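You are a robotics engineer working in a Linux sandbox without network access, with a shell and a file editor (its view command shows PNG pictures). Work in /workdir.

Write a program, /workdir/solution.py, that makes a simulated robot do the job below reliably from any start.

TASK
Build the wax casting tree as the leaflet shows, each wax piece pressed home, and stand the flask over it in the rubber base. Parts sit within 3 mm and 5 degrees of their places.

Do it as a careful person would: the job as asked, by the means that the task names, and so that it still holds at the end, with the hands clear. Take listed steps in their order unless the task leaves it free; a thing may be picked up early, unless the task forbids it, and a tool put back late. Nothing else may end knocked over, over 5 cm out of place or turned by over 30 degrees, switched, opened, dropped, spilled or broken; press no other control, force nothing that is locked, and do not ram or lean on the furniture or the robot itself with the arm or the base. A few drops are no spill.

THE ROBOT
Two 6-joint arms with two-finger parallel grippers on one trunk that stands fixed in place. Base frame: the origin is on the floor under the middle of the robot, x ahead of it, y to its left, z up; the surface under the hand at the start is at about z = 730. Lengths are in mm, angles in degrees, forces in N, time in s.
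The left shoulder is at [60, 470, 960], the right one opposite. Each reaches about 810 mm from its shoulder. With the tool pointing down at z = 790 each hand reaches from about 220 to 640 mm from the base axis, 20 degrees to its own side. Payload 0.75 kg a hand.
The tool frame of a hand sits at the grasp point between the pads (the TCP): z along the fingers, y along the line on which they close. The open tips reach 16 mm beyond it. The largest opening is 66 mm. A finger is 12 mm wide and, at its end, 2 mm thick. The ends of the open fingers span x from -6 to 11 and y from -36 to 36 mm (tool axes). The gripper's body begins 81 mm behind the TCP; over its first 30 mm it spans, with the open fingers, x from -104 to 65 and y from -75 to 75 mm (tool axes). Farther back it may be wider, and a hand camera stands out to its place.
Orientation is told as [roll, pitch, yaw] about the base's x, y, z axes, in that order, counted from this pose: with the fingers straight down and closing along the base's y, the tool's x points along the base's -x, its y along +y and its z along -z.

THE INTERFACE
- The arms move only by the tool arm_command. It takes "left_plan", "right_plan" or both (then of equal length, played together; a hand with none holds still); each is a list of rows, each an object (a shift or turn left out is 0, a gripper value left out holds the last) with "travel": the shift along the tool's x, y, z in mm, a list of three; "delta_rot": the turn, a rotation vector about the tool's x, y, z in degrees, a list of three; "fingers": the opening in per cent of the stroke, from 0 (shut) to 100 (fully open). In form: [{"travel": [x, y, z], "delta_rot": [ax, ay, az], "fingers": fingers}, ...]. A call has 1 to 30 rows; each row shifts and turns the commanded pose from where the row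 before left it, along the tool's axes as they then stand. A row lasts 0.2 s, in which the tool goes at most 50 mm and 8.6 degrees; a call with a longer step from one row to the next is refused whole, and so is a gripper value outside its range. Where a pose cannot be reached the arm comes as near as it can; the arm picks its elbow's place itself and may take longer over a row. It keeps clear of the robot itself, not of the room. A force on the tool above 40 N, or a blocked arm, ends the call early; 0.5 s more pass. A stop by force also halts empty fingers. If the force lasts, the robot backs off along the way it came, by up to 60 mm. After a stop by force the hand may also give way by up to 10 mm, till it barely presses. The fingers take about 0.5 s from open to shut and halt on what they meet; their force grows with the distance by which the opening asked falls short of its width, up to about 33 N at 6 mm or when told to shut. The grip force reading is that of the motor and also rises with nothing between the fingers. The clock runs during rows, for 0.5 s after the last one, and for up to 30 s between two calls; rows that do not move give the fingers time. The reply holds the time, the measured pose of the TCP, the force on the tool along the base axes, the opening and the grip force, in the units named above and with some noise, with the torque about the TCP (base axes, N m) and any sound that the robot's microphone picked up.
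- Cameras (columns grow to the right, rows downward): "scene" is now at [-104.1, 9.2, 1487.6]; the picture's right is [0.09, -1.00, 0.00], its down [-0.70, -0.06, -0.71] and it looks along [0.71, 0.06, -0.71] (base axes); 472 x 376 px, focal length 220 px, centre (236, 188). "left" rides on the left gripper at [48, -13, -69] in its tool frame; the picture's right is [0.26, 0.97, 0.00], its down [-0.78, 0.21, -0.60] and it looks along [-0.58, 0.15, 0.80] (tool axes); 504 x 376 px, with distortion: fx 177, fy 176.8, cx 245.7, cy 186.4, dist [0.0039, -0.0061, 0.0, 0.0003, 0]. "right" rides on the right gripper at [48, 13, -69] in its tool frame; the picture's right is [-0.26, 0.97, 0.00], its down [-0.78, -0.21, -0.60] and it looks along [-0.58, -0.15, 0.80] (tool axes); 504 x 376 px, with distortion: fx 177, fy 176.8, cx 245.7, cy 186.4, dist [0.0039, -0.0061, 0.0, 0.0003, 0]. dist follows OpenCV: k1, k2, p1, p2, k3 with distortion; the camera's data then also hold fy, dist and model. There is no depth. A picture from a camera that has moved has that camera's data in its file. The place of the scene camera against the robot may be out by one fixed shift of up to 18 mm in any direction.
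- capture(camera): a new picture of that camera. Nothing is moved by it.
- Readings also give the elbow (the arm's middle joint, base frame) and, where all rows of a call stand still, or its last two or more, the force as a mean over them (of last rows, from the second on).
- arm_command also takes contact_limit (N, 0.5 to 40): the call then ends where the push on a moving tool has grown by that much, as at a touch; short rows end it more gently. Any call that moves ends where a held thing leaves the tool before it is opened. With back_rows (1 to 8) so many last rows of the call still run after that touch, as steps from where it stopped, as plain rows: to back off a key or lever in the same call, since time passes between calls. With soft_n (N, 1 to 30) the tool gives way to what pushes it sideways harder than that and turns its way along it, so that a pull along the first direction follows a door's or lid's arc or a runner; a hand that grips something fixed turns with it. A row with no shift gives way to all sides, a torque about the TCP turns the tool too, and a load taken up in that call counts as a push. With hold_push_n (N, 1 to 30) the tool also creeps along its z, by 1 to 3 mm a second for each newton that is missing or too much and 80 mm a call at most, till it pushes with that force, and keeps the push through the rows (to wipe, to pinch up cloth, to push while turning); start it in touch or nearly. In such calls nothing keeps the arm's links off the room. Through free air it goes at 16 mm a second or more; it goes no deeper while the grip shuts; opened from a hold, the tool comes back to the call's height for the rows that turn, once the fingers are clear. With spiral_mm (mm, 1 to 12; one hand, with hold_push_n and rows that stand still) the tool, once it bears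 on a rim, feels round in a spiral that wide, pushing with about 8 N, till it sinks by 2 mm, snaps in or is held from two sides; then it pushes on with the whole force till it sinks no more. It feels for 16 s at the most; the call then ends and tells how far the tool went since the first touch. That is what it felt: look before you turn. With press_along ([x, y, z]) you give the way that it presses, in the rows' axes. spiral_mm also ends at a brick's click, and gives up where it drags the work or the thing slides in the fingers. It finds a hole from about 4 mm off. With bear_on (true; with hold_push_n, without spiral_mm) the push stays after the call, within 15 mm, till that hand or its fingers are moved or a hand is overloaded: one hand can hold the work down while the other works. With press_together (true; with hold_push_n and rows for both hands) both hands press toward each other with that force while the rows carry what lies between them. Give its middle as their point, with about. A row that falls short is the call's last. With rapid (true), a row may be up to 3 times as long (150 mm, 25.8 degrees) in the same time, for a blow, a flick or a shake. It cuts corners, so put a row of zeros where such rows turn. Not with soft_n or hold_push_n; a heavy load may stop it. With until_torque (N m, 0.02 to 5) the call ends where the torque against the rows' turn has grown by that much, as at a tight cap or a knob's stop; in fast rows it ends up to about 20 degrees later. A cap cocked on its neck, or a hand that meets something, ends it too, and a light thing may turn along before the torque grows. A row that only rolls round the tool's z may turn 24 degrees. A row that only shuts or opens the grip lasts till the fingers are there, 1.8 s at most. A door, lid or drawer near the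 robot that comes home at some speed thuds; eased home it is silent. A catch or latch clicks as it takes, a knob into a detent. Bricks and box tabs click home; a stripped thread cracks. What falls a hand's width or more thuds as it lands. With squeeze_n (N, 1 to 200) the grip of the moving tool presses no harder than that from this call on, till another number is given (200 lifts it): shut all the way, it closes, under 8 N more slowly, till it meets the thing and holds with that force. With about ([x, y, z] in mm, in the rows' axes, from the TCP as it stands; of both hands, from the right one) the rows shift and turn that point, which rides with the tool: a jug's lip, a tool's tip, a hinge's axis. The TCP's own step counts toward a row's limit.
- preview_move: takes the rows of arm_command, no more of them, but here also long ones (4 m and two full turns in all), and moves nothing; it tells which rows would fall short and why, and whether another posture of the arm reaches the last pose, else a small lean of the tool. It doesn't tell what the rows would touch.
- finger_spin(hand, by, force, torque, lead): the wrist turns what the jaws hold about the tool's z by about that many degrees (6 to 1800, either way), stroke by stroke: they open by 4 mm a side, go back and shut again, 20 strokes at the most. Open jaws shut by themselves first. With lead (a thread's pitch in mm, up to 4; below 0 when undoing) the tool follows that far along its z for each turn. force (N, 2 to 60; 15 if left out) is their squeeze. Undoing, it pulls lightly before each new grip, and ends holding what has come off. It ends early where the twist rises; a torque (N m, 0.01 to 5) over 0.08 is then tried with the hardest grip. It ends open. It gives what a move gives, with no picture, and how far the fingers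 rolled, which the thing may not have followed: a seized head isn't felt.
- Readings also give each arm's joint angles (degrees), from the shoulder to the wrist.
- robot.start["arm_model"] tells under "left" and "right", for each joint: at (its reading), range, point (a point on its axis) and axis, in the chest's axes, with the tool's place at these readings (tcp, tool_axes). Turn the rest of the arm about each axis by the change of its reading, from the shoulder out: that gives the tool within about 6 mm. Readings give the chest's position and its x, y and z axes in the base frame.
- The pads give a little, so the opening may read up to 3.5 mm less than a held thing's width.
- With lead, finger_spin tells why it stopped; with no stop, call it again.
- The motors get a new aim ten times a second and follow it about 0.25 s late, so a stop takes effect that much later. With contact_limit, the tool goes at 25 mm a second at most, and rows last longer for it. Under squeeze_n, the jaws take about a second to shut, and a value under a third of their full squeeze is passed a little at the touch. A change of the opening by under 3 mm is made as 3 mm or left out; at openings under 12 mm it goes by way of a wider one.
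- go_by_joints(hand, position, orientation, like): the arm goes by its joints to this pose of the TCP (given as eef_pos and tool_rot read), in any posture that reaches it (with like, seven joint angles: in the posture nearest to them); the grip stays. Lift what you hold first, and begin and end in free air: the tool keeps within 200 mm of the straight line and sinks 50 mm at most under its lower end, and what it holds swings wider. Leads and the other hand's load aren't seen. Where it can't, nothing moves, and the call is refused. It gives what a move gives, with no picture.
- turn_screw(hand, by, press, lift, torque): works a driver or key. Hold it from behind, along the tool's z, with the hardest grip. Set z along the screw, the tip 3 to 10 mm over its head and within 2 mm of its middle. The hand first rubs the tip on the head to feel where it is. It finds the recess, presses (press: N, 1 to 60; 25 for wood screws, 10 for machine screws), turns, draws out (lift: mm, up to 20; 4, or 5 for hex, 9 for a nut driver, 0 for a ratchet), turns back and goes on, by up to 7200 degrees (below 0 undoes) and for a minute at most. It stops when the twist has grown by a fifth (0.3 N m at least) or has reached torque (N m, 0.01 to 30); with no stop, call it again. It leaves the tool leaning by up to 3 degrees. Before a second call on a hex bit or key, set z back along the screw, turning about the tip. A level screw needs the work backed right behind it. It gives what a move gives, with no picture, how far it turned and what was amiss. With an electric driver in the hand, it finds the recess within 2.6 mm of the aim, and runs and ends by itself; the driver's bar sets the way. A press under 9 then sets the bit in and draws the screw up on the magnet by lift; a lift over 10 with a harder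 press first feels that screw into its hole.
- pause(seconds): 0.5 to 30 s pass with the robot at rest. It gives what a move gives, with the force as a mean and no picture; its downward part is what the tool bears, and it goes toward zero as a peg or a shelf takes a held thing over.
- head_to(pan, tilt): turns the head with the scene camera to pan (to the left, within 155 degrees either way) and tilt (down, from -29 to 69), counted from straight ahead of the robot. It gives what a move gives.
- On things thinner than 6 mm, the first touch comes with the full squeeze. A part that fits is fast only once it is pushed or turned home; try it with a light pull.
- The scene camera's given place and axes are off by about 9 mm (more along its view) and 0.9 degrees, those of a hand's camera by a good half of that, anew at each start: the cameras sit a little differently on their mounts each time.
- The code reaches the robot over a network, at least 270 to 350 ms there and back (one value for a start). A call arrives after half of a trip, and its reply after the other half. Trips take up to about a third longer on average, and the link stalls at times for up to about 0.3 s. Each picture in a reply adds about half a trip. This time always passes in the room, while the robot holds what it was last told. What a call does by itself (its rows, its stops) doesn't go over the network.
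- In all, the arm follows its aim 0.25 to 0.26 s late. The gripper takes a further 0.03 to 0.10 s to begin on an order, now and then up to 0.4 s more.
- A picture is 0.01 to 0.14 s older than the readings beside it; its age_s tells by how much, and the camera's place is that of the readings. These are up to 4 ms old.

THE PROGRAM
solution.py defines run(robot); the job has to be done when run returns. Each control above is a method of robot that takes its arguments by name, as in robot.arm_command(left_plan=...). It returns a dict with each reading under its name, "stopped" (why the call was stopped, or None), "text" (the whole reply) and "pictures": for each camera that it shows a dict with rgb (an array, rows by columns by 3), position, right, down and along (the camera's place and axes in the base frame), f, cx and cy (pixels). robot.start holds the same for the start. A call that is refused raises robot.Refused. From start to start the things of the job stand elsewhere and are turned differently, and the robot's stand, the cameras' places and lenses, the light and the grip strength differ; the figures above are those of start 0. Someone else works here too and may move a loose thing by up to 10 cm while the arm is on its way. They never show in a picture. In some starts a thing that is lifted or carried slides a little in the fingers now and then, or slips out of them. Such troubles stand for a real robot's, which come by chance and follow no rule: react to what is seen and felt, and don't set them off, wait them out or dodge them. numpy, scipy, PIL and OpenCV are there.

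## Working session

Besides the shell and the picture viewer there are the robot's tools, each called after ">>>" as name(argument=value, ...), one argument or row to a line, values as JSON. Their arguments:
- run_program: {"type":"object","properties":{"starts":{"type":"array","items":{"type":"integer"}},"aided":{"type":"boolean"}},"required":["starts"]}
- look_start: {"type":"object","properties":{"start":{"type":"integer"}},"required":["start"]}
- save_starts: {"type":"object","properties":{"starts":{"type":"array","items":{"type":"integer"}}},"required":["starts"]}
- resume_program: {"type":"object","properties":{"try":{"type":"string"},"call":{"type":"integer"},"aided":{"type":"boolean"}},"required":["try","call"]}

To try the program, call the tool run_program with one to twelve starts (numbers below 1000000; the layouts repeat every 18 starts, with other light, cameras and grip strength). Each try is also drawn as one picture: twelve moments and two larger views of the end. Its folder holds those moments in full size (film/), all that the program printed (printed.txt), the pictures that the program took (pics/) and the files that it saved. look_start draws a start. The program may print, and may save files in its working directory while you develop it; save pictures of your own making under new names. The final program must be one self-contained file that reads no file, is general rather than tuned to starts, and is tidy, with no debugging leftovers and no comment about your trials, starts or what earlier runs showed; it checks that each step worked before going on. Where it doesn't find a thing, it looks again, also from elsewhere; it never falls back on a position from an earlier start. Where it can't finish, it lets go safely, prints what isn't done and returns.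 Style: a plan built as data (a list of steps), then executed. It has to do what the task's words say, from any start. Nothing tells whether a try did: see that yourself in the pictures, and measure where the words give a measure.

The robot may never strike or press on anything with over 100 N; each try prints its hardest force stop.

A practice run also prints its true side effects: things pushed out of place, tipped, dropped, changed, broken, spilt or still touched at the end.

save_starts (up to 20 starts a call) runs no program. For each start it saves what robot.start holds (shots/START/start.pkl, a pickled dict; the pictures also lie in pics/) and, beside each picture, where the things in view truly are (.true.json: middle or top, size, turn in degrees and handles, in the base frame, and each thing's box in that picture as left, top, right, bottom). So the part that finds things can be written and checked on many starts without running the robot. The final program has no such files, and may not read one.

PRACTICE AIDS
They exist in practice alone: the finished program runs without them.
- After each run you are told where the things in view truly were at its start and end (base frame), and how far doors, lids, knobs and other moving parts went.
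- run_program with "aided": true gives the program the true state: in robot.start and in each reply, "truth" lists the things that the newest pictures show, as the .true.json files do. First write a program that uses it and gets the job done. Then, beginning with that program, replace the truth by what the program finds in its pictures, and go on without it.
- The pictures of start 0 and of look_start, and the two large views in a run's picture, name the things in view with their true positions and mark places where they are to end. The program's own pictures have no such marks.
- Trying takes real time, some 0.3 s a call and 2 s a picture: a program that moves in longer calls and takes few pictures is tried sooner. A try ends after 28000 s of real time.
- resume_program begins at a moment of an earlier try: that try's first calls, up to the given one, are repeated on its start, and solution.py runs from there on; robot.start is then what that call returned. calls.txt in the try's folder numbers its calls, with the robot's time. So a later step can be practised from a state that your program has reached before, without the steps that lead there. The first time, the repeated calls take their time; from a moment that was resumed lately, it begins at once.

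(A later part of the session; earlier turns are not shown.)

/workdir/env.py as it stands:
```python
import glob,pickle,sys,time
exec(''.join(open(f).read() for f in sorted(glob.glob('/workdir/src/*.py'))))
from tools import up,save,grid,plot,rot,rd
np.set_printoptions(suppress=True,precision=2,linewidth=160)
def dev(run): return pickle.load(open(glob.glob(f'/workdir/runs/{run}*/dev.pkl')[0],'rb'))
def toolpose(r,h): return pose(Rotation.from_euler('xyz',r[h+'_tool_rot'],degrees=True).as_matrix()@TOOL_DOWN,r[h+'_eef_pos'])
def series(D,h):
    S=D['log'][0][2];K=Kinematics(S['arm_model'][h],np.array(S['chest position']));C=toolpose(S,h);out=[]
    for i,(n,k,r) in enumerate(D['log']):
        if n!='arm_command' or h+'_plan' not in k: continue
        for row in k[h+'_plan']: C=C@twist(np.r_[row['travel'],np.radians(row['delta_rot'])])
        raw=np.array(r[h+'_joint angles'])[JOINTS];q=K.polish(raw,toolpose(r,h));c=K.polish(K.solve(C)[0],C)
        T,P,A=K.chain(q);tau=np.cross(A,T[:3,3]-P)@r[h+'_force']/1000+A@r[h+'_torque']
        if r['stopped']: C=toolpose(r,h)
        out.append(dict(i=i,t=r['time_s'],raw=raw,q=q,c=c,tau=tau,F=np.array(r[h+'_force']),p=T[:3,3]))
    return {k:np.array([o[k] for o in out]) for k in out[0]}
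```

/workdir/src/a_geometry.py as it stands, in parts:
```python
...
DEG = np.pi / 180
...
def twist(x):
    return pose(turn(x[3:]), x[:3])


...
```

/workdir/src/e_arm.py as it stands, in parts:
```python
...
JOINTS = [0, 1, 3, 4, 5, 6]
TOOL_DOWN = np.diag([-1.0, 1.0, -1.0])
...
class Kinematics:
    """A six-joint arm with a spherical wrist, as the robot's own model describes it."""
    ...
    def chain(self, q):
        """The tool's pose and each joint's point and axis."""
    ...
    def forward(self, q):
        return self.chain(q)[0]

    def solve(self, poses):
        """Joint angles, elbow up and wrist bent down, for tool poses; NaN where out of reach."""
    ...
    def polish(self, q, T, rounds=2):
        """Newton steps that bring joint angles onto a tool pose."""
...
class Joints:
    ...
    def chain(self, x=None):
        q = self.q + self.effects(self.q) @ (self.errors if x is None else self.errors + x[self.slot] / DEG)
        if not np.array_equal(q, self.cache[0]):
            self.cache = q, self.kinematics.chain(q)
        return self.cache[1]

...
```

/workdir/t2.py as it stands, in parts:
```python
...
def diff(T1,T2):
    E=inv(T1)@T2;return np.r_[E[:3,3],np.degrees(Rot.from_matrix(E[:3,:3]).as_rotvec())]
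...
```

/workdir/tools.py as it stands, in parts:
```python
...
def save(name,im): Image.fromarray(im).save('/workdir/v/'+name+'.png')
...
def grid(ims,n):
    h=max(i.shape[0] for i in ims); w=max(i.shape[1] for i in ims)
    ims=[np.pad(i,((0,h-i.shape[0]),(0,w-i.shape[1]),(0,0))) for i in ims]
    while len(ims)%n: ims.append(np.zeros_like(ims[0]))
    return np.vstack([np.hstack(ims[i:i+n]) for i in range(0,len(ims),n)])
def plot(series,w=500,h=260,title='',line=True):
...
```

```bash
cd /workdir; export OMP_NUM_THREADS=1 OPENBLAS_NUM_THREADS=1; cat >> env.py <<'E'
def series2(D,h):
    S=D['log'][0][2];K=Kinematics(S['arm_model'][h],np.array(S['chest position']));C=toolpose(S,h);out=[]
    for i,(n,k,r) in enumerate(D['log']):
        if h+'_eef_pos' not in r: continue
        for row in k.get(h+'_plan',[]): C=C@twist(np.r_[row.get('travel',[0]*3),np.radians(row.get('delta_rot',[0]*3))])
        raw=np.array(r[h+'_joint angles'])[JOINTS];q=K.polish(raw,toolpose(r,h));c=K.polish(K.solve(C)[0],C)
        T,P,A=K.chain(q);F=np.array(r.get(h+'_mean force',r[h+'_force']));M=np.array(r[h+'_torque']);Jv=np.cross(A,T[:3,3]-P)/1000
        if r.get('stopped'): C=toolpose(r,h)
        out.append(dict(i=i,t=r['time_s'],raw=raw,q=q,c=c,tau=Jv@F+A@M,F=F,M=M,p=T[:3,3],Jv=Jv,A=A))
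    return {k:np.array([o[k] for o in out]) for k in out[0]}
E
cat > t17.py <<'E'
from env import *
s=series2(dev('014'),'left');n=len(s['t']);print(n)
a=slice(7,68);t=np.arange(n)
ims=[plot([(t[a],s['F'][a,i]) for i in range(3)],800,280,'F ramp'),plot([(t[a],s['tau'][a,i]) for i in range(6)],800,280,'tau'),plot([(t[a],s['q'][a,i]-s['q'][7,i]) for i in range(3)],800,280,'q'),plot([(t[a],s['M'][a,i]) for i in range(3)],800,280,'M')]
b=slice(69,149);e=(s['c']-s['q'])[b];W=np.c_[s['F'],s['M']][b];de=e[0::2]-e[1::2];dW=W[0::2]-W[1::2]
X=np.linalg.lstsq(de,dW,rcond=None)[0];print('wrench per deg\n',X,'\nres',(dW-de@X).std(0))
dT=s['tau'][b][0::2]-s['tau'][b][1::2];X=np.linalg.lstsq(de,dT,rcond=None)[0];print('tau per deg\n',X,(dT-de@X).std(0))
J=np.c_[s['Jv'][100],s['A'][100]];print('Jinv\n',np.linalg.inv(J).T)
b=slice(149,n)
ims+=[plot([(t[b],(s['c']-s['q'])[b,i]) for i in range(3)],800,280,'c-q 012'),plot([(t[b],(s['c']-s['q'])[b,i]) for i in range(3,6)],800,280,'c-q 345')]
save('a',grid(ims,2))
E
python3 t17.py
```

```text
233
wrench per deg
 [[  1.33   2.19   0.53   0.09  -0.11  -0.02]
 [ -5.38   4.12   2.7   -0.02  -0.03   0.06]
 [ 14.43 -11.63   2.2    0.    -0.06   0.07]
 [ -0.53   1.03  -0.07   0.17  -0.16  -0.13]
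 [ 13.07 -10.23   0.59  -0.02  -0.17   0.14]
 [  3.84  -3.16   0.8    0.2   -0.05  -0.2 ]] 
res [4.23 3.   0.77 0.12 0.19 0.21]
tau per deg
 [[-1.52 -0.32 -0.13 -0.34 -0.26 -0.09]
 [ 0.77 -1.15  0.73  0.02  1.02  0.02]
 [-2.05 -2.89 -5.64  0.98 -3.3   0.01]
 [-0.04  0.12  0.29 -0.36  0.14 -0.21]
 [-2.05 -1.84 -4.65  0.7  -3.07 -0.01]
 [-0.3  -0.8  -1.49  0.04 -0.72 -0.18]] [0.72 0.63 1.39 0.24 0.83 0.06]
Jinv
 [[-1.19 -1.48 -0.    0.21 -0.17  0.17]
 [ 2.77 -2.23 -1.48  0.11  0.39 -0.38]
 [-5.26  4.23 -0.8  -0.71 -0.75  0.72]
 [-1.52  1.73 -1.62 -1.83 -0.04  0.  ]
 [ 2.49 -0.33  1.53  0.46  1.06 -1.03]
 [ 1.53 -3.33  2.34  1.72  0.8   0.65]]
```

View /workdir/v/a.png

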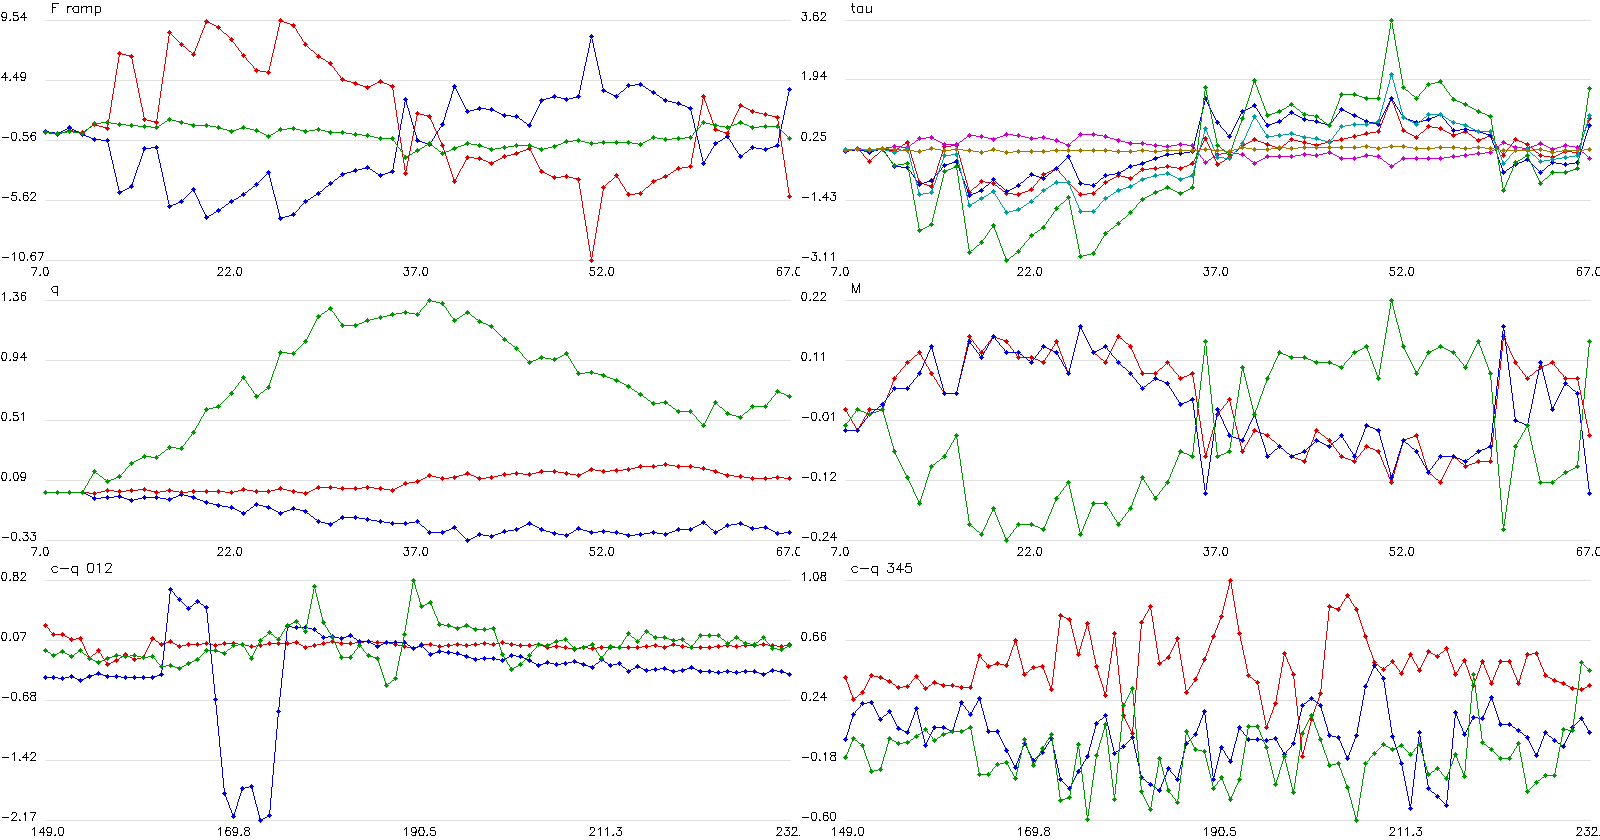

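```bash
cd /workdir; export OMP_NUM_THREADS=1 OPENBLAS_NUM_THREADS=1; cat > t18.py <<'E'
from env import *
D=dev('014');s=series2(D,'left');n=len(s['t']);S=D['log'][0][2];K=Kinematics(S['arm_model']['left'],np.array(S['chest position']))
C=np.array([K.forward(c) for c in s['c']]);Q=np.array([K.forward(c) for c in s['q']])
dp=(Q-C)[:,:3,3];dr=Rotation.from_matrix(Q[:,:3,:3]@C[:,:3,:3].transpose(0,2,1)).as_rotvec()/DEG
a=slice(3,70);t=np.arange(n)
eu=Rotation.from_matrix(C[:,:3,:3]@TOOL_DOWN).as_euler('xyz',degrees=True)
ims=[plot([(t[a],dp[a,i]-dp[7,i]) for i in range(3)],800,280,'pos meas-cmd'),plot([(t[a],dr[a,i]-dr[7,i]) for i in range(3)],800,280,'rot meas-cmd'),plot([(t[a],(s['raw'])[a,i]-s['raw'][7,i]) for i in range(6)],800,280,'raw'),plot([(t[a],s['c'][a,i]-s['c'][7,i]) for i in range(6)],800,280,'c')]
a=slice(3,n)
ims+=[plot([(t[a],dp[a,i]-dp[7,i]) for i in range(3)],800,280,'pos meas-cmd'),plot([(t[a],dr[a,i]-dr[7,i]) for i in range(3)],800,280,'rot meas-cmd')]
save('a',grid(ims,2));print(s['q'][7],s['c'][7],dp[7],dr[7]);print(D['log'][20][1]);print(np.diff(s['t'])[8:20])
E
python3 t18.py; sed -n 20,22p runs/014*/calls.txt | cut -c1-400
```

```text
[ 38.62  43.3   68.95  47.94  47.31 -78.89] [ 38.75  42.69  69.5   48.36  46.62 -79.13] [ 0.17  0.99 -4.21] [ 0.48  0.47 -0.33]
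{'left_plan': [{'travel': [0.09739055345414727, -0.05312308610962191, 0.037866184411882386], 'delta_rot': [0.008323150000737831, 0.009447098804833664, -0.008153373426789186]}, {'travel': [0.0, -5.684341886080802e-14, 0.0], 'delta_rot': [1.5511504623515127e-17, -4.4942646363488e-15, 7.023032100020472e-18]}, {'travel': [0.0, 0.0, 0.0], 'delta_rot': [1.5511504623515127e-17, -4.4942646363488e-15, -4.267313479784699e-17]}]}
[1.5 1.5 1.6 1.5 1.5 1.5 1.5 1.6 1.5 1.6 1.5 1.7]
20 152.3 s arm_command
21 153.8 s arm_command
22 155.3 s arm_command
```

View /workdir/v/a.png

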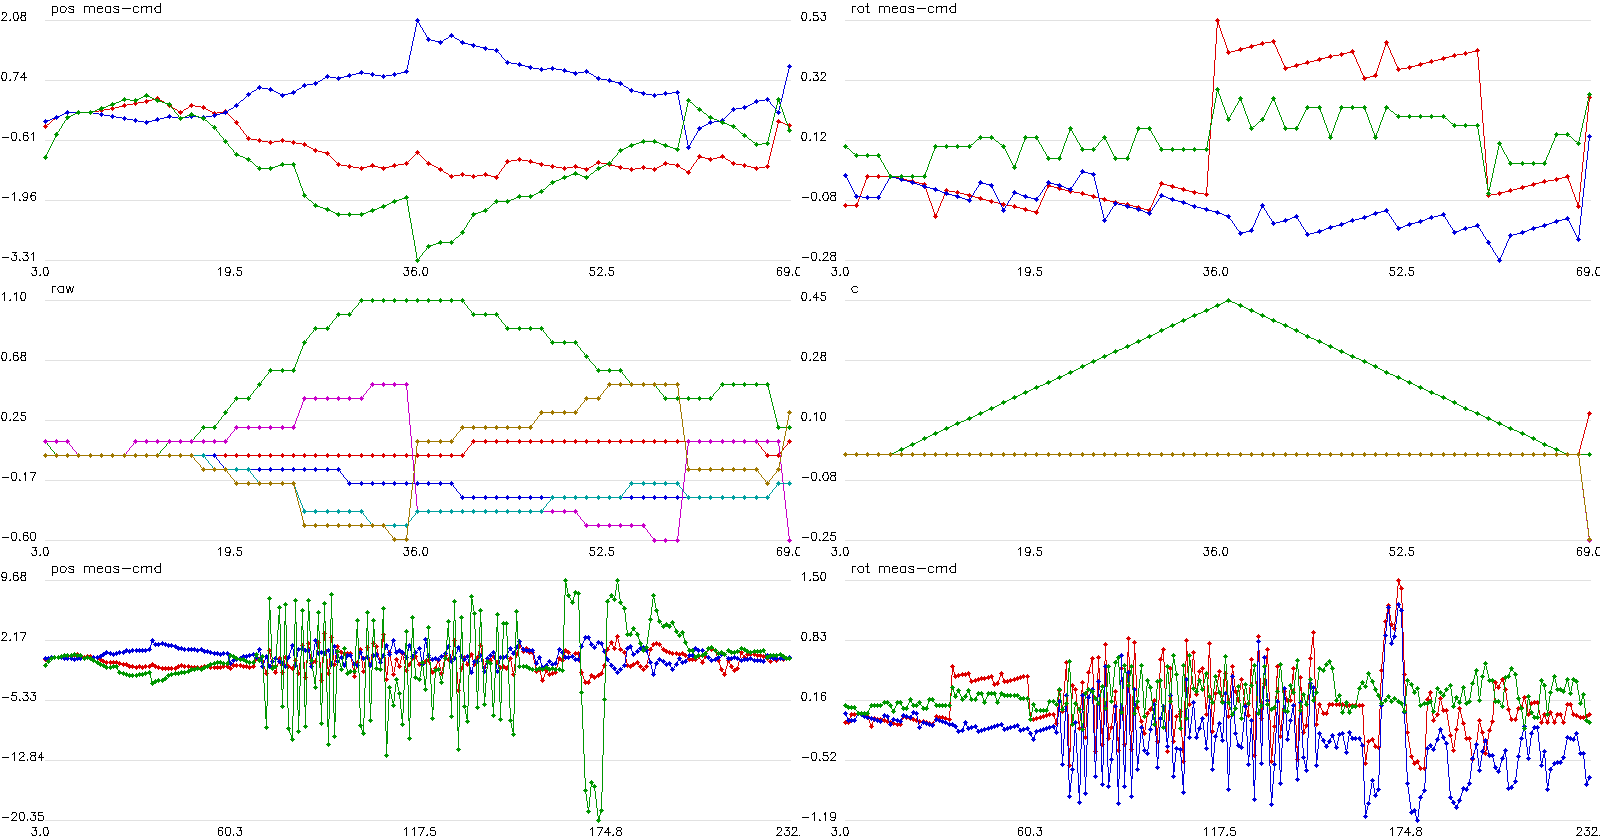

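```bash
cd /workdir; export OMP_NUM_THREADS=1 OPENBLAS_NUM_THREADS=1; cat > t19.py <<'E'
from env import *
import copy
for run,b in(('014',slice(7,68)),('014',slice(69,149)),('010',slice(30,110)),('009',slice(3,70))):
  D=dev(run);print(run,b)
  for dt,dr in((9,9),(1,9),(1,2),(1,1),(2,2),(2,1),(0,1),(0,0)):
    E={'log':[(n,{**k,**({'left_plan':[{'travel':np.round(r['travel'],dt),'delta_rot':np.round(r['delta_rot'],dr)} for r in k['left_plan']]} if 'left_plan' in k else {})},r) for n,k,r in D['log']]}
    s=series2(E,'left');e=(s['c']-s['q'])[b];A=np.c_[e,np.ones(len(e))];W=np.c_[s['F'],s['M']][b]
    X=np.linalg.lstsq(A,W,rcond=None)[0];print('  ',dt,dr,(W-A@X).std(0),e.std(0))
E
python3 t19.py
```

```text
014 slice(7, 68, None)
   9 9 [2.08 1.52 0.25 0.03 0.04 0.06] [0.07 0.1  0.28 0.34 0.19 0.32]
   1 9 [2.1  1.53 0.26 0.03 0.04 0.06] [0.07 0.12 0.18 0.34 0.16 0.31]
   1 2 [2.12 1.54 0.26 0.03 0.04 0.06] [0.07 0.12 0.19 0.34 0.18 0.32]
   1 1 [2.04 1.48 0.25 0.03 0.04 0.06] [0.07 0.16 0.2  0.39 0.14 0.38]
   2 2 [2.08 1.52 0.25 0.03 0.04 0.06] [0.07 0.11 0.3  0.34 0.21 0.33]
   2 1 [2.17 1.61 0.25 0.03 0.04 0.06] [0.07 0.1  0.2  0.38 0.13 0.35]
   0 1 [2.09 1.54 0.26 0.03 0.04 0.06] [0.07 0.1  0.39 0.34 0.19 0.32]
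   0 0 [2.09 1.54 0.26 0.03 0.04 0.06] [0.07 0.1  0.39 0.34 0.19 0.32]
014 slice(69, 149, None)
   9 9 [3.93 2.95 0.51 0.09 0.14 0.15] [0.09 0.57 0.27 0.2  0.23 0.23]
   1 9 [3.84 2.87 0.51 0.09 0.14 0.15] [0.09 0.58 0.28 0.2  0.24 0.24]
   1 2 [3.85 2.88 0.51 0.09 0.14 0.15] [0.09 0.58 0.28 0.2  0.24 0.24]
   1 1 [4.   3.02 0.52 0.09 0.14 0.15] [0.1  0.59 0.37 0.22 0.37 0.28]
   2 2 [3.95 2.96 0.51 0.09 0.14 0.15] [0.09 0.58 0.27 0.2  0.23 0.23]
   2 1 [4.08 3.08 0.52 0.09 0.14 0.15] [0.1  0.59 0.35 0.22 0.37 0.27]
   0 1 [5.22 3.95 0.54 0.09 0.13 0.15] [0.14 0.63 0.41 0.25 0.36 0.36]
   0 0 [4.67 3.56 0.58 0.09 0.15 0.16] [0.41 0.85 1.19 1.54 1.89 2.25]
010 slice(30, 110, None)
   9 9 [1.8  1.12 0.53 0.03 0.04 0.06] [0.06 0.08 0.12 0.08 0.13 0.19]
   1 9 [1.56 1.02 0.54 0.03 0.05 0.06] [0.06 0.05 0.11 0.05 0.12 0.12]
   1 2 [1.55 1.02 0.54 0.03 0.05 0.06] [0.06 0.05 0.11 0.05 0.12 0.12]
   1 1 [1.6  1.02 0.54 0.03 0.05 0.07] [0.06 0.07 0.08 0.05 0.08 0.14]
   2 2 [1.79 1.11 0.53 0.03 0.05 0.06] [0.06 0.08 0.12 0.08 0.13 0.19]
   2 1 [1.9  1.17 0.53 0.03 0.05 0.06] [0.07 0.09 0.1  0.08 0.08 0.23]
   0 1 [1.49 0.98 0.51 0.03 0.04 0.05] [0.11 0.06 0.22 0.11 0.15 0.23]
   0 0 [1.53 1.01 0.51 0.03 0.04 0.05] [0.12 0.07 0.14 0.08 0.19 0.14]
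009 slice(3, 70, None)
   9 9 [3.25 1.94 0.51 0.07 0.11 0.12] [0.16 0.4  0.38 0.26 0.28 0.24]
   1 9 [2.94 1.72 0.52 0.07 0.11 0.12] [0.06 0.32 0.26 0.25 0.19 0.27]
   1 2 [2.93 1.71 0.52 0.07 0.11 0.12] [0.06 0.31 0.26 0.25 0.19 0.26]
   1 1 [2.98 1.75 0.54 0.07 0.11 0.12] [0.17 0.56 0.68 0.77 0.89 0.81]
   2 2 [3.14 1.85 0.51 0.07 0.11 0.12] [0.16 0.39 0.38 0.27 0.28 0.25]
   2 1 [3.18 1.91 0.54 0.07 0.12 0.13] [0.28 0.62 0.74 0.72 1.01 0.74]
   0 1 [4.27 2.54 0.85 0.07 0.12 0.13] [0.5  0.95 1.65 0.84 1.58 0.93]
   0 0 [5.25 3.26 0.85 0.08 0.11 0.13] [ 0.98  2.69  9.56 22.99  5.76 32.71]
```

```bash
cd /workdir; export OMP_NUM_THREADS=1 OPENBLAS_NUM_THREADS=1; sed -i "s/C=C@twist(np.r_\[row.get('travel',\[0\]\*3),/C=C@twist(np.r_[np.round(row.get('travel',[0]*3),1),/" env.py; cat > t20.py <<'E'
from env import *
np.set_printoptions(precision=1)
s=series2(dev('014'),'left');n=len(s['t'])
for i in list(range(149,n)):
    dc=s['c'][i]-s['c'][i-1];j=abs(dc).argmax()
    print('%d%+.1f'%(j,dc[j]),' '.join('%+.1f'%x if abs(x)>.01 else '  . ' for x in s['raw'][i]-s['raw'][i-1]),'|',' '.join('%+.1f'%x for x in (s['c']-s['q'])[i]),'|',' '.join('%+3.0f'%x for x in s['F'][i]))
print(np.linalg.pinv(s['Jv'][100]).T)
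print(dev('014')['log'][0][2]['arm_model']['left']['range'])
E
python3 t20.py
```

```text
1-0.7 +0.4   .    .  +0.5 -0.3 -0.4 | +0.2 -0.5 +0.1 +0.5 -0.1 -0.3 |  -0  +0  -0
0+0.6 +0.7   .    .    .  -0.1   .  | +0.1 -0.5 +0.1 +0.3 +0.1 -0.1 |  +4  -2  +0
0+0.6 +0.7   .    .    .  -0.1   .  | +0.1 -0.5 +0.1 +0.4 +0.1 -0.2 |  +4  -2  +0
0+0.6 +0.6   .    .    .    .  +0.1 | +0.1 -0.5 +0.1 +0.5 +0.2 -0.3 |  +2  -1  +0
0+0.0   .    .  +0.1   .    .    .  | +0.1 -0.5 +0.1 +0.5 +0.0 -0.3 |  +4  -2  +0
0-0.6 -0.4   .    .    .    .  -0.2 | -0.2 -0.5 +0.1 +0.4 +0.1 -0.1 |  +2  -2  -0
0-0.6 -0.7   .    .    .  +0.2 +0.1 | -0.1 -0.5 -0.0 +0.4 -0.0 -0.2 |  -1  +1  -0
0-0.6 -0.4   .    .    .    .    .  | -0.2 -0.5 +0.1 +0.4 -0.1 -0.1 |  -4  +3  +0
0-0.6 -0.7   .    .    .  -0.2 -0.1 | -0.2 -0.5 +0.1 +0.5 +0.1 -0.1 |  +7  -6  +1
0-0.6 -0.6   .    .    .  +0.2   .  | -0.1 -0.5 +0.1 +0.4 -0.2 -0.1 |  -2  +2  -0
0-0.6 -0.6   .  +0.1   .  -0.2   .  | -0.2 -0.5 +0.1 +0.4 -0.0 -0.1 |  +7  -5  +0
0+0.0   .    .    .    .    .    .  | -0.1 -0.5 +0.1 +0.4 -0.0 -0.1 |  +3  -2  -0
0+0.6 +0.4   .    .    .    .    .  | +0.1 -0.5 +0.1 +0.4 -0.1 -0.1 |  -1  +1  -0
0+0.6 +0.6   .    .    .    .    .  | +0.0 -0.5 -0.0 +0.4 +0.1 -0.1 |  +4  -3  -0
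1+1.2   .  +0.1   .    .  -0.1   .  | +0.1 +0.6 +0.0 +0.4 +0.0 -0.1 |  -2  +1  +3
1+1.2   .  +1.4   .  -0.1 +0.1 +0.2 | +0.0 +0.4 -0.0 +0.6 +0.2 -0.4 |  -7  +6  +3
1+1.2   .  +1.2   .  -0.1 +0.2 +0.1 | +0.0 +0.3 +0.0 +0.6 -0.1 -0.4 | -12  +9  +2
1+1.2   .  +1.1 -0.1   .    .  -0.1 | +0.0 +0.4 +0.1 +0.6 -0.1 -0.3 |  -6  +5  +3
0+0.0   .  +0.1   .    .    .    .  | +0.0 +0.3 +0.2 +0.6 -0.2 -0.3 |  -6  +4  +3
1-1.2   .    .    .    .  +0.2   .  | +0.0 -0.8 +0.2 +0.8 -0.3 -0.4 |  -5  +4  -1
1-1.2   .  -0.1 -0.1 +0.1 -0.2 -0.1 | +0.0 -2.0 +0.2 +0.5 -0.2 -0.1 |  +7  -5  -5
1-1.2   .  -0.9   .    .  +0.1 +0.1 | +0.0 -2.3 +0.3 +0.5 -0.3 -0.3 |  +3  -3  -6
1-1.2 +0.1 -1.5   .    .    .  -0.1 | +0.0 -1.9 +0.3 +0.5 -0.2 -0.2 | +13 -10  -4
1-1.2   .  -1.2   .  +0.1   .  -0.1 | +0.0 -1.9 +0.1 +0.4 -0.1 -0.1 |  +8  -6  -5
1-1.2   .  -0.9 -0.1 -0.5 +0.2 +0.5 | +0.0 -2.3 +0.3 +0.9 -0.4 -0.5 |  -1  +1  -7
0+0.0   .    .  -0.1   .    .    .  | +0.0 -2.3 +0.4 +0.9 -0.4 -0.5 |  +0  -1  -7
1+1.2   .    .    .  +0.2 -0.1 -0.4 | +0.0 -1.0 +0.3 +0.6 -0.3 -0.2 |  +2  -1  -1
1+1.2   .    .    .  -0.1 -0.2 +0.5 | +0.0 +0.1 +0.5 +0.8 -0.2 -0.7 |  -7  +6  +2
2+0.6   .    .  +0.5 +0.2 -0.2 -0.4 | +0.0 +0.1 +0.6 +0.5 +0.0 -0.2 |  +2  -2  +3
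2+0.6   .  +0.1 +0.7 +0.3   .  -0.3 | -0.0 +0.1 +0.4 +0.3 +0.1 -0.0 |  +4  -3  +3
2+0.6   .    .  +0.1 -0.4 +0.2 +0.4 | +0.0 +0.1 +1.0 +0.8 -0.2 -0.5 |  +3  -2  +2
2+0.6 -0.1   .  +1.1 +0.6 -0.1 -0.6 | +0.0 -0.0 +0.5 +0.2 -0.1 +0.1 |  +5  -4  +3
0+0.0   .  +0.1 +0.1   .    .    .  | +0.0 -0.0 +0.3 +0.1 -0.1 +0.2 |  +3  -2  +3
2-0.6   .    .  -0.3 -0.7 +0.3 +0.7 | +0.0 -0.0 +0.1 +0.8 -0.4 -0.5 | -12 +10  +0
2-0.6   .    .  -0.7 -0.1 +0.1   .  | +0.0 -0.0 +0.1 +1.0 -0.4 -0.6 | -12  +9  +1
2-0.6   .    .  -0.6 +0.3   .  -0.3 | +0.0 -0.1 +0.2 +0.6 -0.4 -0.3 | -13 +10  +1
2-0.6   .    .  -0.6   .  -0.2 +0.3 | +0.1 -0.1 +0.1 +0.6 -0.3 -0.5 | -12 +11  +1
2-0.6   .    .  -0.4 -0.1   .  +0.1 | +0.0 -0.1 +0.0 +0.7 -0.4 -0.6 | -11  +9  +1
2-0.6 +0.1 +0.1 -0.4 +0.3 -0.2 -0.4 | +0.1 -0.1 -0.3 +0.4 -0.1 -0.1 | -11  +9  +1
0+0.0   .    .  -0.1   .    .    .  | +0.0 -0.1 -0.2 +0.4 -0.1 -0.2 |  -9  +8  +1
2+0.6   .    .    .  -0.2 -0.1   .  | -0.0 -0.1 +0.3 +0.6 +0.1 -0.2 |  +2  -1  +2
2+0.6   .    .    .  -0.1 +0.4 +0.2 | -0.0 -0.1 +1.0 +0.7 -0.4 -0.5 |  +1  -2  +2
3+0.6   .    .  +0.3 +0.4 -0.2   .  | +0.0 -0.1 +0.7 +0.9 -0.1 -0.4 |  +5  -3  +3
3+0.6   .    .    .  +0.3 +0.1 +0.2 | +0.0 -0.2 +0.7 +1.1 -0.2 -0.5 |  +1  -0  +2
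3+0.6   .  +0.1 +0.2 +1.0 -0.2 -0.2 | -0.0 -0.2 +0.5 +0.8 -0.0 -0.4 |  +6  -4  +3
3+0.6   .    .    .  +0.9 +0.1 -0.3 | +0.0 -0.2 +0.4 +0.5 -0.1 -0.0 |  -1  +0  +2
0+0.0   .    .    .    .    .    .  | +0.0 -0.2 +0.4 +0.4 -0.1 -0.0 |  -1  -0  +2
3-0.6   .    .  +0.1 -0.1   .    .  | +0.0 -0.2 +0.4 +0.1 -0.1 -0.2 |  +3  -2  +2
3-0.6 -0.1   .    .  -0.9   .  +0.4 | +0.0 -0.3 +0.4 +0.3 -0.1 -0.4 |  -2  +2  +1
3-0.6   .    .    .  -1.0   .  -0.2 | +0.0 -0.3 +0.4 +0.6 -0.2 -0.2 |  -2  +1  -0
3-0.6   .    .    .  -0.3   .  +0.1 | +0.0 -0.3 +0.4 +0.5 -0.1 -0.5 |  -1  +1  +0
3-0.6   .  +0.1 +0.3 -0.1 -0.3 -0.3 | +0.1 -0.3 +0.1 -0.1 +0.1 -0.1 |  +8  -6  +1
3-0.6   .    .  +0.1 -1.0 +0.1 -0.1 | +0.0 -0.2 -0.1 +0.2 +0.2 +0.0 |  -2  +1  -0
0+0.0   .    .    .    .    .    .  | +0.0 -0.2 -0.0 +0.3 +0.1 -0.1 |  -1  +1  -0
3+0.6 +0.1   .  -0.1   .  +0.1 +0.3 | +0.0 -0.3 +0.1 +1.0 -0.1 -0.3 |  -8  +6  -1
3+0.6   .    .    .  +0.6 -0.1   .  | +0.0 -0.3 +0.2 +0.9 -0.1 -0.3 |  -2  +2  +1
4+0.6   .    .  -0.1   .  +0.8 +0.1 | -0.0 -0.3 +0.2 +1.0 -0.2 -0.5 | -10  +8  -0
4+0.6   .    .    .    .  +0.5 +0.3 | +0.0 -0.3 +0.3 +0.9 -0.1 -0.7 |  -6  +4  -0
4+0.6   .    .    .  +0.1 +0.2 -0.4 | +0.0 -0.3 +0.3 +0.8 +0.2 -0.3 |  +0  -0  +1
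4+0.6   .    .    .  +0.2 +0.6 -0.1 | -0.0 -0.3 +0.2 +0.6 +0.4 -0.2 |  +3  -3  +1
0+0.0   .    .    .    .    .    .  | -0.0 -0.4 +0.2 +0.5 +0.3 -0.2 |  +3  -3  +1
4-0.6   .    .    .    .  -0.3   .  | -0.0 -0.4 +0.2 +0.6 -0.1 -0.2 |  +0  -0  +1
4-0.6   .    .    .    .  -0.3   .  | +0.0 -0.3 +0.1 +0.5 -0.3 -0.2 |  -2  +2  +1
4-0.6   .    .    .    .  -0.3   .  | -0.0 -0.3 +0.2 +0.6 -0.6 -0.2 |  -9  +7  +0
4-0.6   .    .    .    .  -1.1   .  | -0.0 -0.3 +0.2 +0.5 -0.1 -0.1 |  +1  -0  +1
4-0.6   .  +0.1   .    .  -0.3 +0.1 | -0.0 -0.4 +0.3 +0.6 -0.4 -0.4 |  -2  +2  +1
4-0.6   .    .  -0.1   .  -0.4   .  | -0.0 -0.3 +0.2 +0.6 -0.5 -0.3 |  -7  +6  +1
0+0.0   .    .    .    .    .    .  | -0.0 -0.4 +0.3 +0.7 -0.6 -0.4 |  -4  +4  +1
4+0.6   .    .    .    .    .    .  | +0.0 -0.4 +0.3 +0.5 +0.1 -0.2 |  +0  -1  +0
4+0.6   .    .    .  +0.1 +0.8   .  | +0.0 -0.4 +0.3 +0.6 -0.1 -0.4 |  -3  +2  +0
5+0.6   .    .    .    .  -0.2 +0.1 | +0.0 -0.4 +0.2 +0.4 +0.0 +0.3 |  +7  -5  +1
5+0.6   .    .    .    .    .  +0.9 | +0.0 -0.4 +0.2 +0.6 +0.0 -0.1 |  -5  +3  -0
5+0.6   .    .    .    .    .  +0.7 | -0.0 -0.3 +0.2 +0.4 +0.2 -0.2 |  -5  +4  -0
5+0.6   .    .    .    .    .  +0.6 | -0.0 -0.4 +0.3 +0.6 -0.0 -0.2 |  -1  +1  +0
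0+0.0   .    .    .    .    .    .  | -0.0 -0.4 +0.3 +0.6 -0.0 -0.2 |  -1  +1  -0
5-0.6   .    .    .  +0.1 +0.1 -0.7 | +0.0 -0.4 +0.3 +0.4 -0.1 -0.1 |  +1  -2  +0
5-0.6   .    .    .  -0.3 +0.1 -0.1 | +0.0 -0.4 +0.2 +0.6 -0.1 -0.5 |  -1  +0  -0
5-0.6   .    .    .  +0.1 +0.1 -0.8 | +0.0 -0.4 +0.3 +0.6 -0.2 -0.4 |  -1  +0  +1
5-0.6   .    .    .  +0.1 -0.2 -0.6 | +0.0 -0.4 +0.2 +0.5 -0.1 -0.4 |  +3  -2  +1
5-0.6   .    .    .  +0.1 +0.1 -0.6 | +0.0 -0.4 +0.2 +0.4 -0.1 -0.4 |  -5  +3  +0
5-0.6 -0.1   .    .  +0.1   .  -1.0 | +0.0 -0.4 +0.3 +0.4 -0.2 -0.0 |  +1  -0  +1
0+0.0   .    .  +0.1   .  -0.1   .  | +0.0 -0.4 +0.1 +0.4 -0.0 -0.1 |  +3  -2  +1
5+0.6   .  +0.1   .    .    .  +0.1 | +0.0 -0.4 +0.1 +0.4 +0.0 +0.4 |  +2  -1  +1
5+0.6   .    .    .    .    .  +0.7 | +0.0 -0.4 +0.2 +0.4 -0.1 +0.4 |  +0  +0  +1
[[-0.7 -1.5 -0.1]
 [ 1.2 -1.5 -1.7]
 [-1.8  2.2  0.1]
 [ 0.2 -0.7  0. ]
 [-1.9  1.8  0.7]
 [ 0.  -0.  -0. ]]
[[-175.0, 175.0], [-104.0, 70.0], [0.0, 0.0], [2.0, 178.0], [-175.0, 175.0], [-105.0, 126.0], [-175.0, 175.0]]
```

```bash
cd /workdir; export OMP_NUM_THREADS=1 OPENBLAS_NUM_THREADS=1; sed -i "s/Jv=np.cross(A,T\[:3,3\]-P)\/1000/Jv=np.cross(A,P[4]-P)\/1000/" env.py; cat > t21.py <<'E'
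from env import *
s=series2(dev('014'),'left');n=len(s['t'])
b=slice(69,149);e=(s['c']-s['q'])[b];de=e[0::2]-e[1::2]
dT=s['tau'][b][0::2]-s['tau'][b][1::2];X=np.linalg.lstsq(de,dT,rcond=None)[0];print('tau per deg\n',X,(dT-de@X).std(0))
ims=[]
for j in range(6): ims.append(plot([((s['c']-s['q'])[k,j],s['tau'][k,j]) for k in(slice(3,69),slice(69,149),slice(149,n))],line=False,title='tau%d vs c-q'%j))
s=series2(dev('010'),'left');k=slice(2,52)
for j in range(6): ims.append(plot([(s['q'][k,j]-s['q'][2,j],s['tau'][k,j])],line=False,title='creep: tau%d vs q'%j))
save('a',grid(ims,3))
E
python3 t21.py
```

```text
tau per deg
 [[-1.33 -0.32 -0.14 -0.13 -0.06 -0.09]
 [ 0.03 -1.87  0.    0.02 -0.06  0.02]
 [-0.05 -0.04 -2.78 -0.01 -0.09  0.01]
 [-0.11 -0.02  0.12 -0.26  0.01 -0.21]
 [-0.25  0.58 -2.22 -0.03 -0.21 -0.02]
 [ 0.24 -0.01 -0.73 -0.25  0.13 -0.18]] [0.24 0.33 0.63 0.11 0.29 0.06]
```

View /workdir/v/a.png

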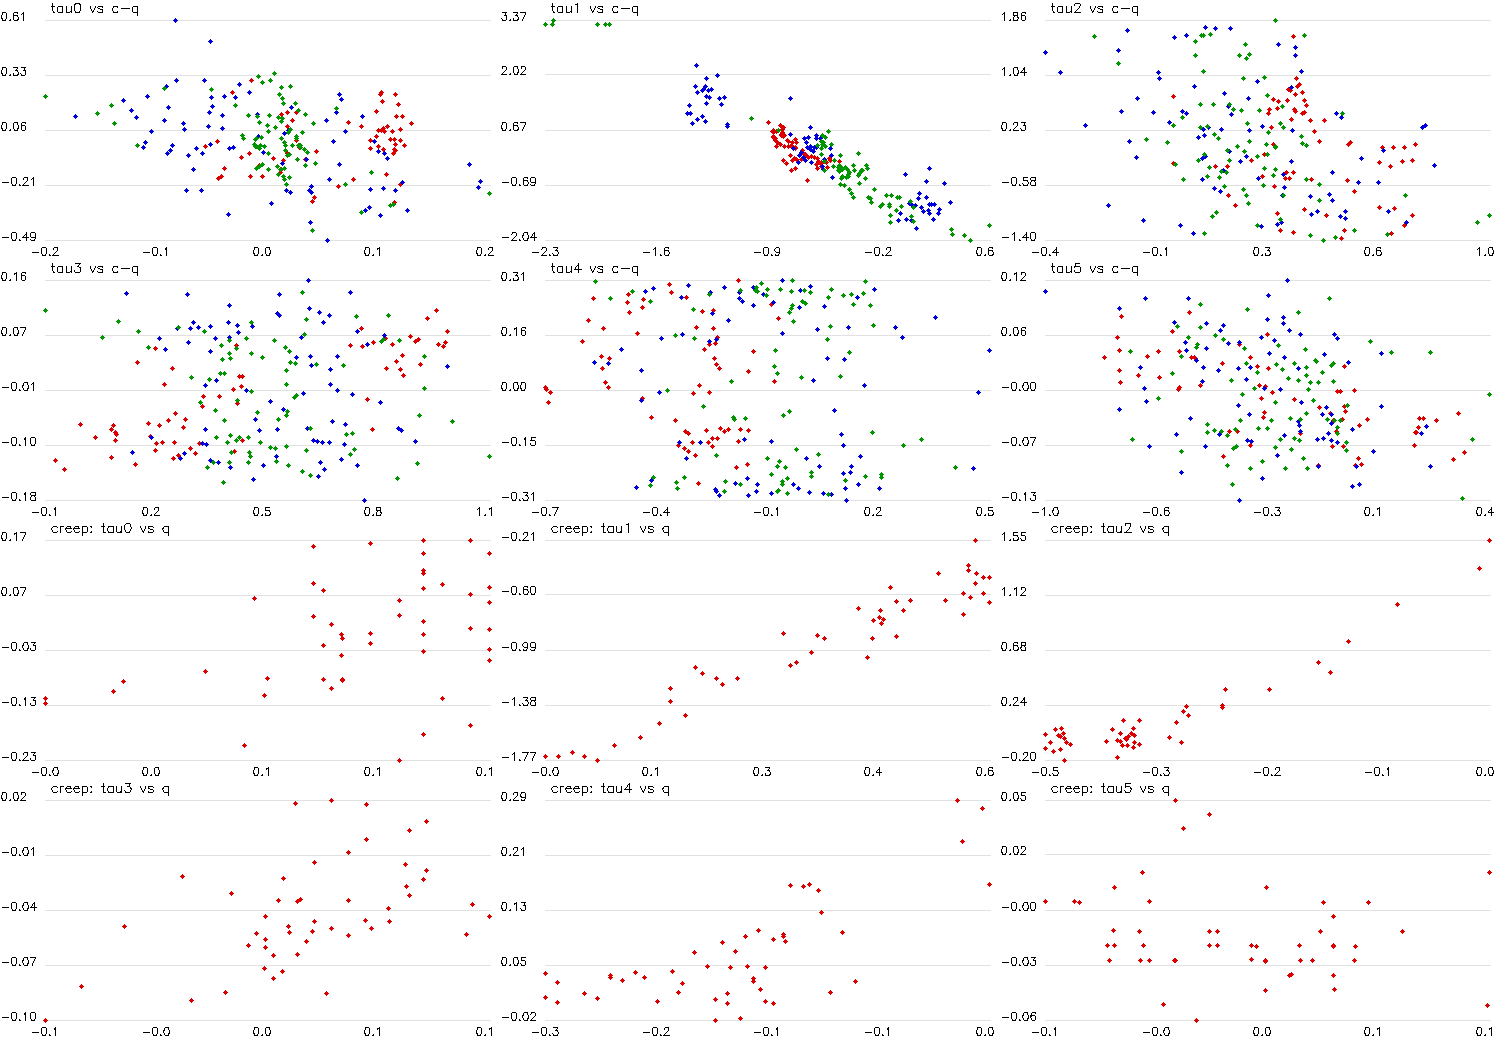

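```bash
cd /workdir; export OMP_NUM_THREADS=1 OPENBLAS_NUM_THREADS=1; cat > t22.py <<'E'
from env import *
from scipy.optimize import least_squares
D=dev('014');s=series2(D,'left');n=len(s['t']);S=D['log'][0][2];K=Kinematics(S['arm_model']['left'],np.array(S['chest position']))
C=np.array([K.forward(c) for c in s['c']])
def errs(comp):
    A=np.array([K.forward(q-t*comp) for q,t in zip(s['q'],s['tau'])])
    dp=(A-C)[:,:3,3];dr=Rotation.from_matrix(A[:,:3,:3]@C[:,:3,:3].transpose(0,2,1)).as_rotvec()/DEG
    return dp,dr
def f(comp):
    dp,dr=errs(comp);return (dp[3:]-dp[3:].mean(0)).ravel()
r=least_squares(f,[.5,.5,.22,1,.5,1]);print('compliance deg/Nm',r.x)
dp,dr=errs(r.x);print(dp[3:].mean(0),dp[3:].std(0),dr[3:].mean(0),dr[3:].std(0))
dp-=dp[3:].mean(0);dr-=dr[3:].mean(0);t=np.arange(n);a=slice(3,n);a2=slice(3,70)
ims=[plot([(t[a],dp[a,i]) for i in range(3)],900,280,'aim pos err'),plot([(t[a],dr[a,i]) for i in range(3)],900,280,'aim rot err'),plot([(t[a2],dp[a2,i]) for i in range(3)],900,280,'aim pos err'),plot([(t[a2],dr[a2,i]) for i in range(3)],900,280,'aim rot err')]
e=s['q']-s['tau']*r.x-s['c'];e-=e[3:].mean(0);u,sv,vt=np.linalg.svd(e[3:],full_matrices=False);print(sv/np.sqrt(n),'\n',vt)
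ims+=[plot([(t[a2],e[a2,i]) for i in range(6)],900,280,'aim-c'),plot([(e[3:]@vt[0],e[3:]@vt[1])],900,280,'pca',line=False)]
save('a',grid(ims,2))
E
python3 t22.py
```

```text
compliance deg/Nm [ 0.28  0.46  0.27  2.71  0.43 -2.35]
[ 0.29  0.81 -4.91] [0.65 0.51 0.99] [ 0.54  0.2  -0.12] [0.21 0.18 0.17]
[0.5  0.31 0.12 0.12 0.07 0.05] 
 [[-0.05 -0.11  0.39  0.65 -0.26 -0.58]
 [ 0.15 -0.39  0.53 -0.39 -0.58  0.24]
 [ 0.19  0.14 -0.1  -0.6  -0.05 -0.76]
 [-0.12 -0.61  0.32 -0.13  0.7  -0.12]
 [ 0.22  0.64  0.66 -0.05  0.3   0.11]
 [ 0.94 -0.2  -0.16  0.21  0.1   0.04]]
```

View /workdir/v/a.png

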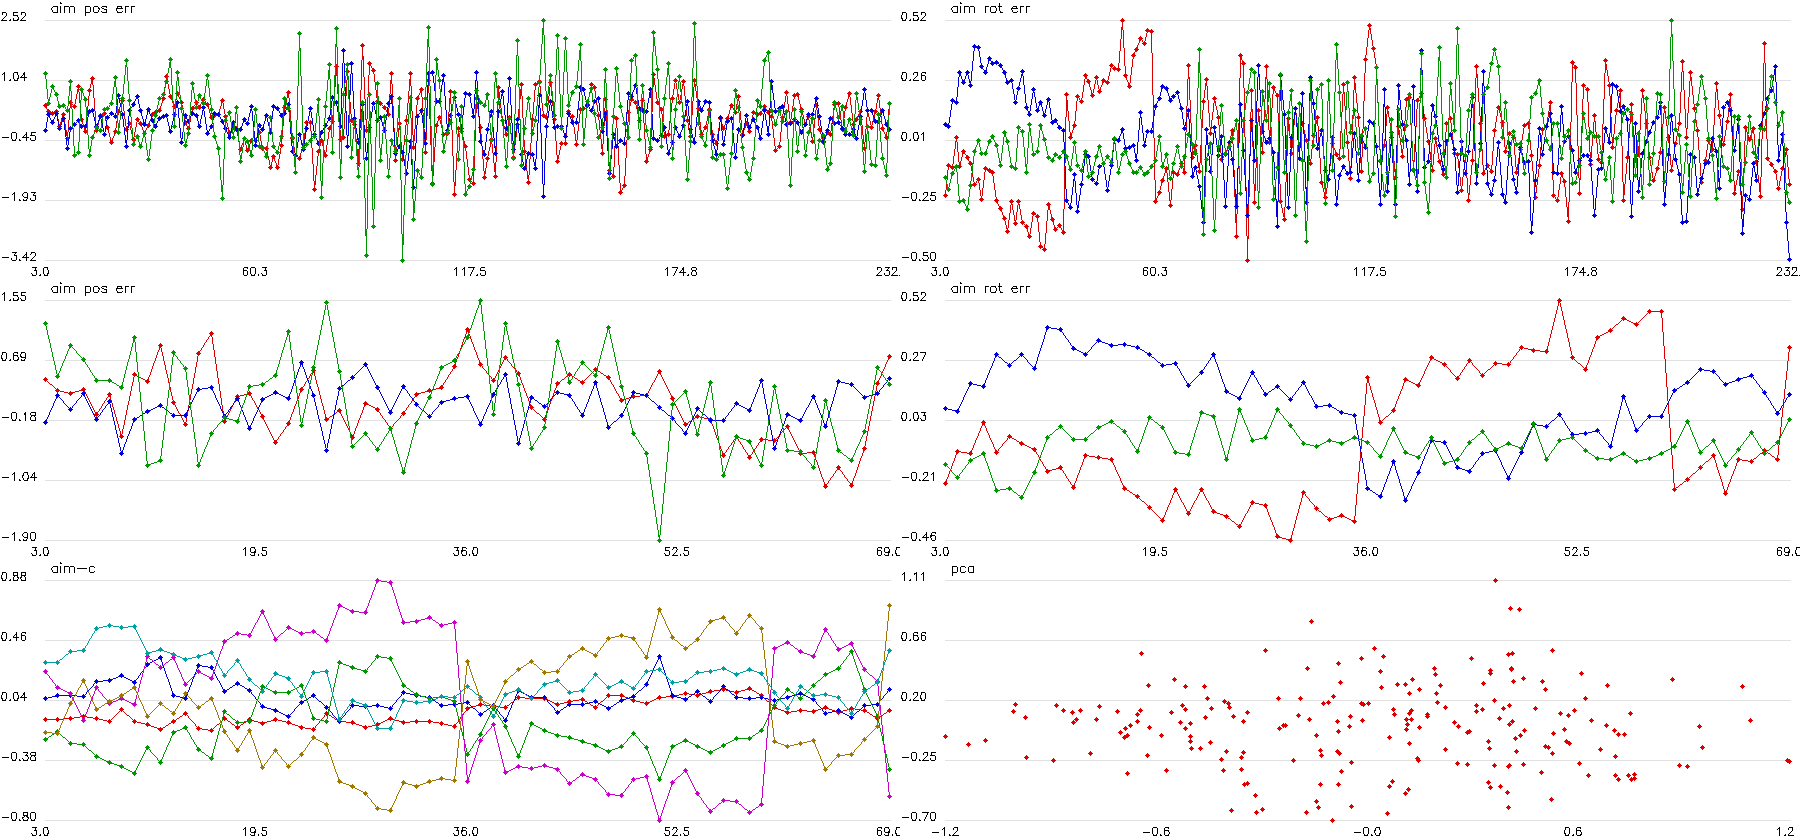

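```bash
cd /workdir; export OMP_NUM_THREADS=1 OPENBLAS_NUM_THREADS=1; cat > t23.py <<'E'
from env import *
D=dev('014');s=series2(D,'left');n=len(s['t']);S=D['log'][0][2];K=Kinematics(S['arm_model']['left'],np.array(S['chest position']))
C=np.array([K.forward(c) for c in s['c']]);comp=np.array([.4,.48,.26,1,.5,1])
A=np.array([K.forward(q-t*comp) for q,t in zip(s['q'],s['tau'])])
dp=(A-C)[:,:3,3];dr=Rotation.from_matrix(A[:,:3,:3]@C[:,:3,:3].transpose(0,2,1)).as_rotvec()/DEG
th=Rotation.from_matrix(C[:,:3,:3]@C[7,:3,:3].T).as_rotvec()/DEG
k=slice(69,n);y=dr[k]-dr[k].mean(0);x=th[k]
g=np.arange(-3,3.01,.07);Fq=np.stack(np.meshgrid(g[g>-.01],g,g),-1).reshape(-1,3)
P=np.concatenate([(abs(np.exp(2j*np.pi*f@x.T)@y)**2).sum(1) for f in np.array_split(Fq,60)])/len(x)/(y**2).sum(0).mean()/3
for i in range(5):
    j=P.argmax();print(Fq[j],P[j].round(1),(np.exp(2j*np.pi*x@Fq[j])@y/len(x)));P[np.linalg.norm(Fq-Fq[j],axis=1)<.5]=0
# dependence on the step
st=np.diff(th,axis=0)[68:];sp=np.diff(C[:,:3,3],axis=0)[68:];prev=dr[68:-1]-dr[k].mean(0)
for X,nm in((st,'step rot'),(np.c_[st,sp],'step'),(np.c_[st,sp,prev],'step+prev')):
    B=np.linalg.lstsq(X,y,rcond=None)[0];print(nm,y.std(0),(y-X@B).std(0));print(B.T)
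print(np.round(np.linalg.norm(y,axis=1),1))
E
python3 t23.py
```

```text
[ 0.92  1.06 -0.13] 0.0 [-0.01-0.02j  0.  -0.03j  0.  +0.03j]
[ 0.85 -1.88 -1.53] 0.0 [-0.  +0.02j  0.  +0.01j  0.02-0.04j]
[ 2.95 -0.9  -2.37] 0.0 [ 0.  +0.01j -0.02-0.01j  0.  -0.04j]
[ 2.32 -0.41  1.76] 0.0 [ 0.  +0.03j -0.02+0.01j -0.  -0.03j]
[2.6  1.2  1.27] 0.0 [-0.02-0.j   -0.  +0.03j  0.02-0.j  ]
step rot [0.14 0.17 0.18] [0.13 0.15 0.17]
[[-0.13  0.07 -0.03]
 [ 0.03 -0.11 -0.06]
 [-0.09  0.05 -0.2 ]]
step [0.14 0.17 0.18] [0.13 0.15 0.17]
[[-0.23  0.06 -0.08  0.01  0.   -0.01]
 [-0.2  -0.19 -0.09 -0.    0.01 -0.02]
 [-0.28 -0.04 -0.19 -0.01  0.01 -0.02]]
step+prev [0.14 0.17 0.18] [0.13 0.15 0.16]
[[-0.21  0.05 -0.06  0.01  0.   -0.01  0.22  0.01 -0.03]
 [-0.19 -0.21 -0.07 -0.01  0.02 -0.02  0.05  0.14 -0.02]
 [-0.28 -0.02 -0.22 -0.    0.01 -0.02  0.07 -0.09  0.18]]
[0.2 0.1 0.  0.4 0.5 0.3 0.2 0.5 0.2 0.2 0.3 0.2 0.1 0.4 0.4 0.2 0.6 0.  0.3 0.5 0.1 0.2 0.2 0.3 0.4 0.5 0.3 0.3 0.2 0.4 0.2 0.4 0.4 0.3 0.3 0.1 0.3 0.3 0.3
 0.1 0.5 0.3 0.2 0.3 0.1 0.2 0.2 0.1 0.2 0.5 0.4 0.2 0.2 0.3 0.2 0.1 0.2 0.3 0.2 0.3 0.2 0.4 0.3 0.3 0.2 0.4 0.2 0.2 0.4 0.4 0.2 0.1 0.1 0.5 0.2 0.2 0.3 0.3
 0.3 0.1 0.4 0.3 0.4 0.3 0.1 0.2 0.3 0.1 0.2 0.3 0.1 0.2 0.1 0.4 0.3 0.4 0.  0.2 0.2 0.2 0.3 0.3 0.1 0.3 0.4 0.4 0.1 0.2 0.1 0.1 0.3 0.2 0.3 0.4 0.3 0.4 0.3
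 0.3 0.2 0.3 0.3 0.2 0.2 0.4 0.3 0.2 0.2 0.3 0.2 0.3 0.1 0.5 0.2 0.1 0.5 0.3 0.4 0.3 0.3 0.3 0.2 0.1 0.1 0.3 0.2 0.2 0.3 0.3 0.3 0.3 0.3 0.2 0.2 0.1 0.1 0.3
 0.3 0.3 0.5 0.5 0.2 0.2 0.4 0.5]
```

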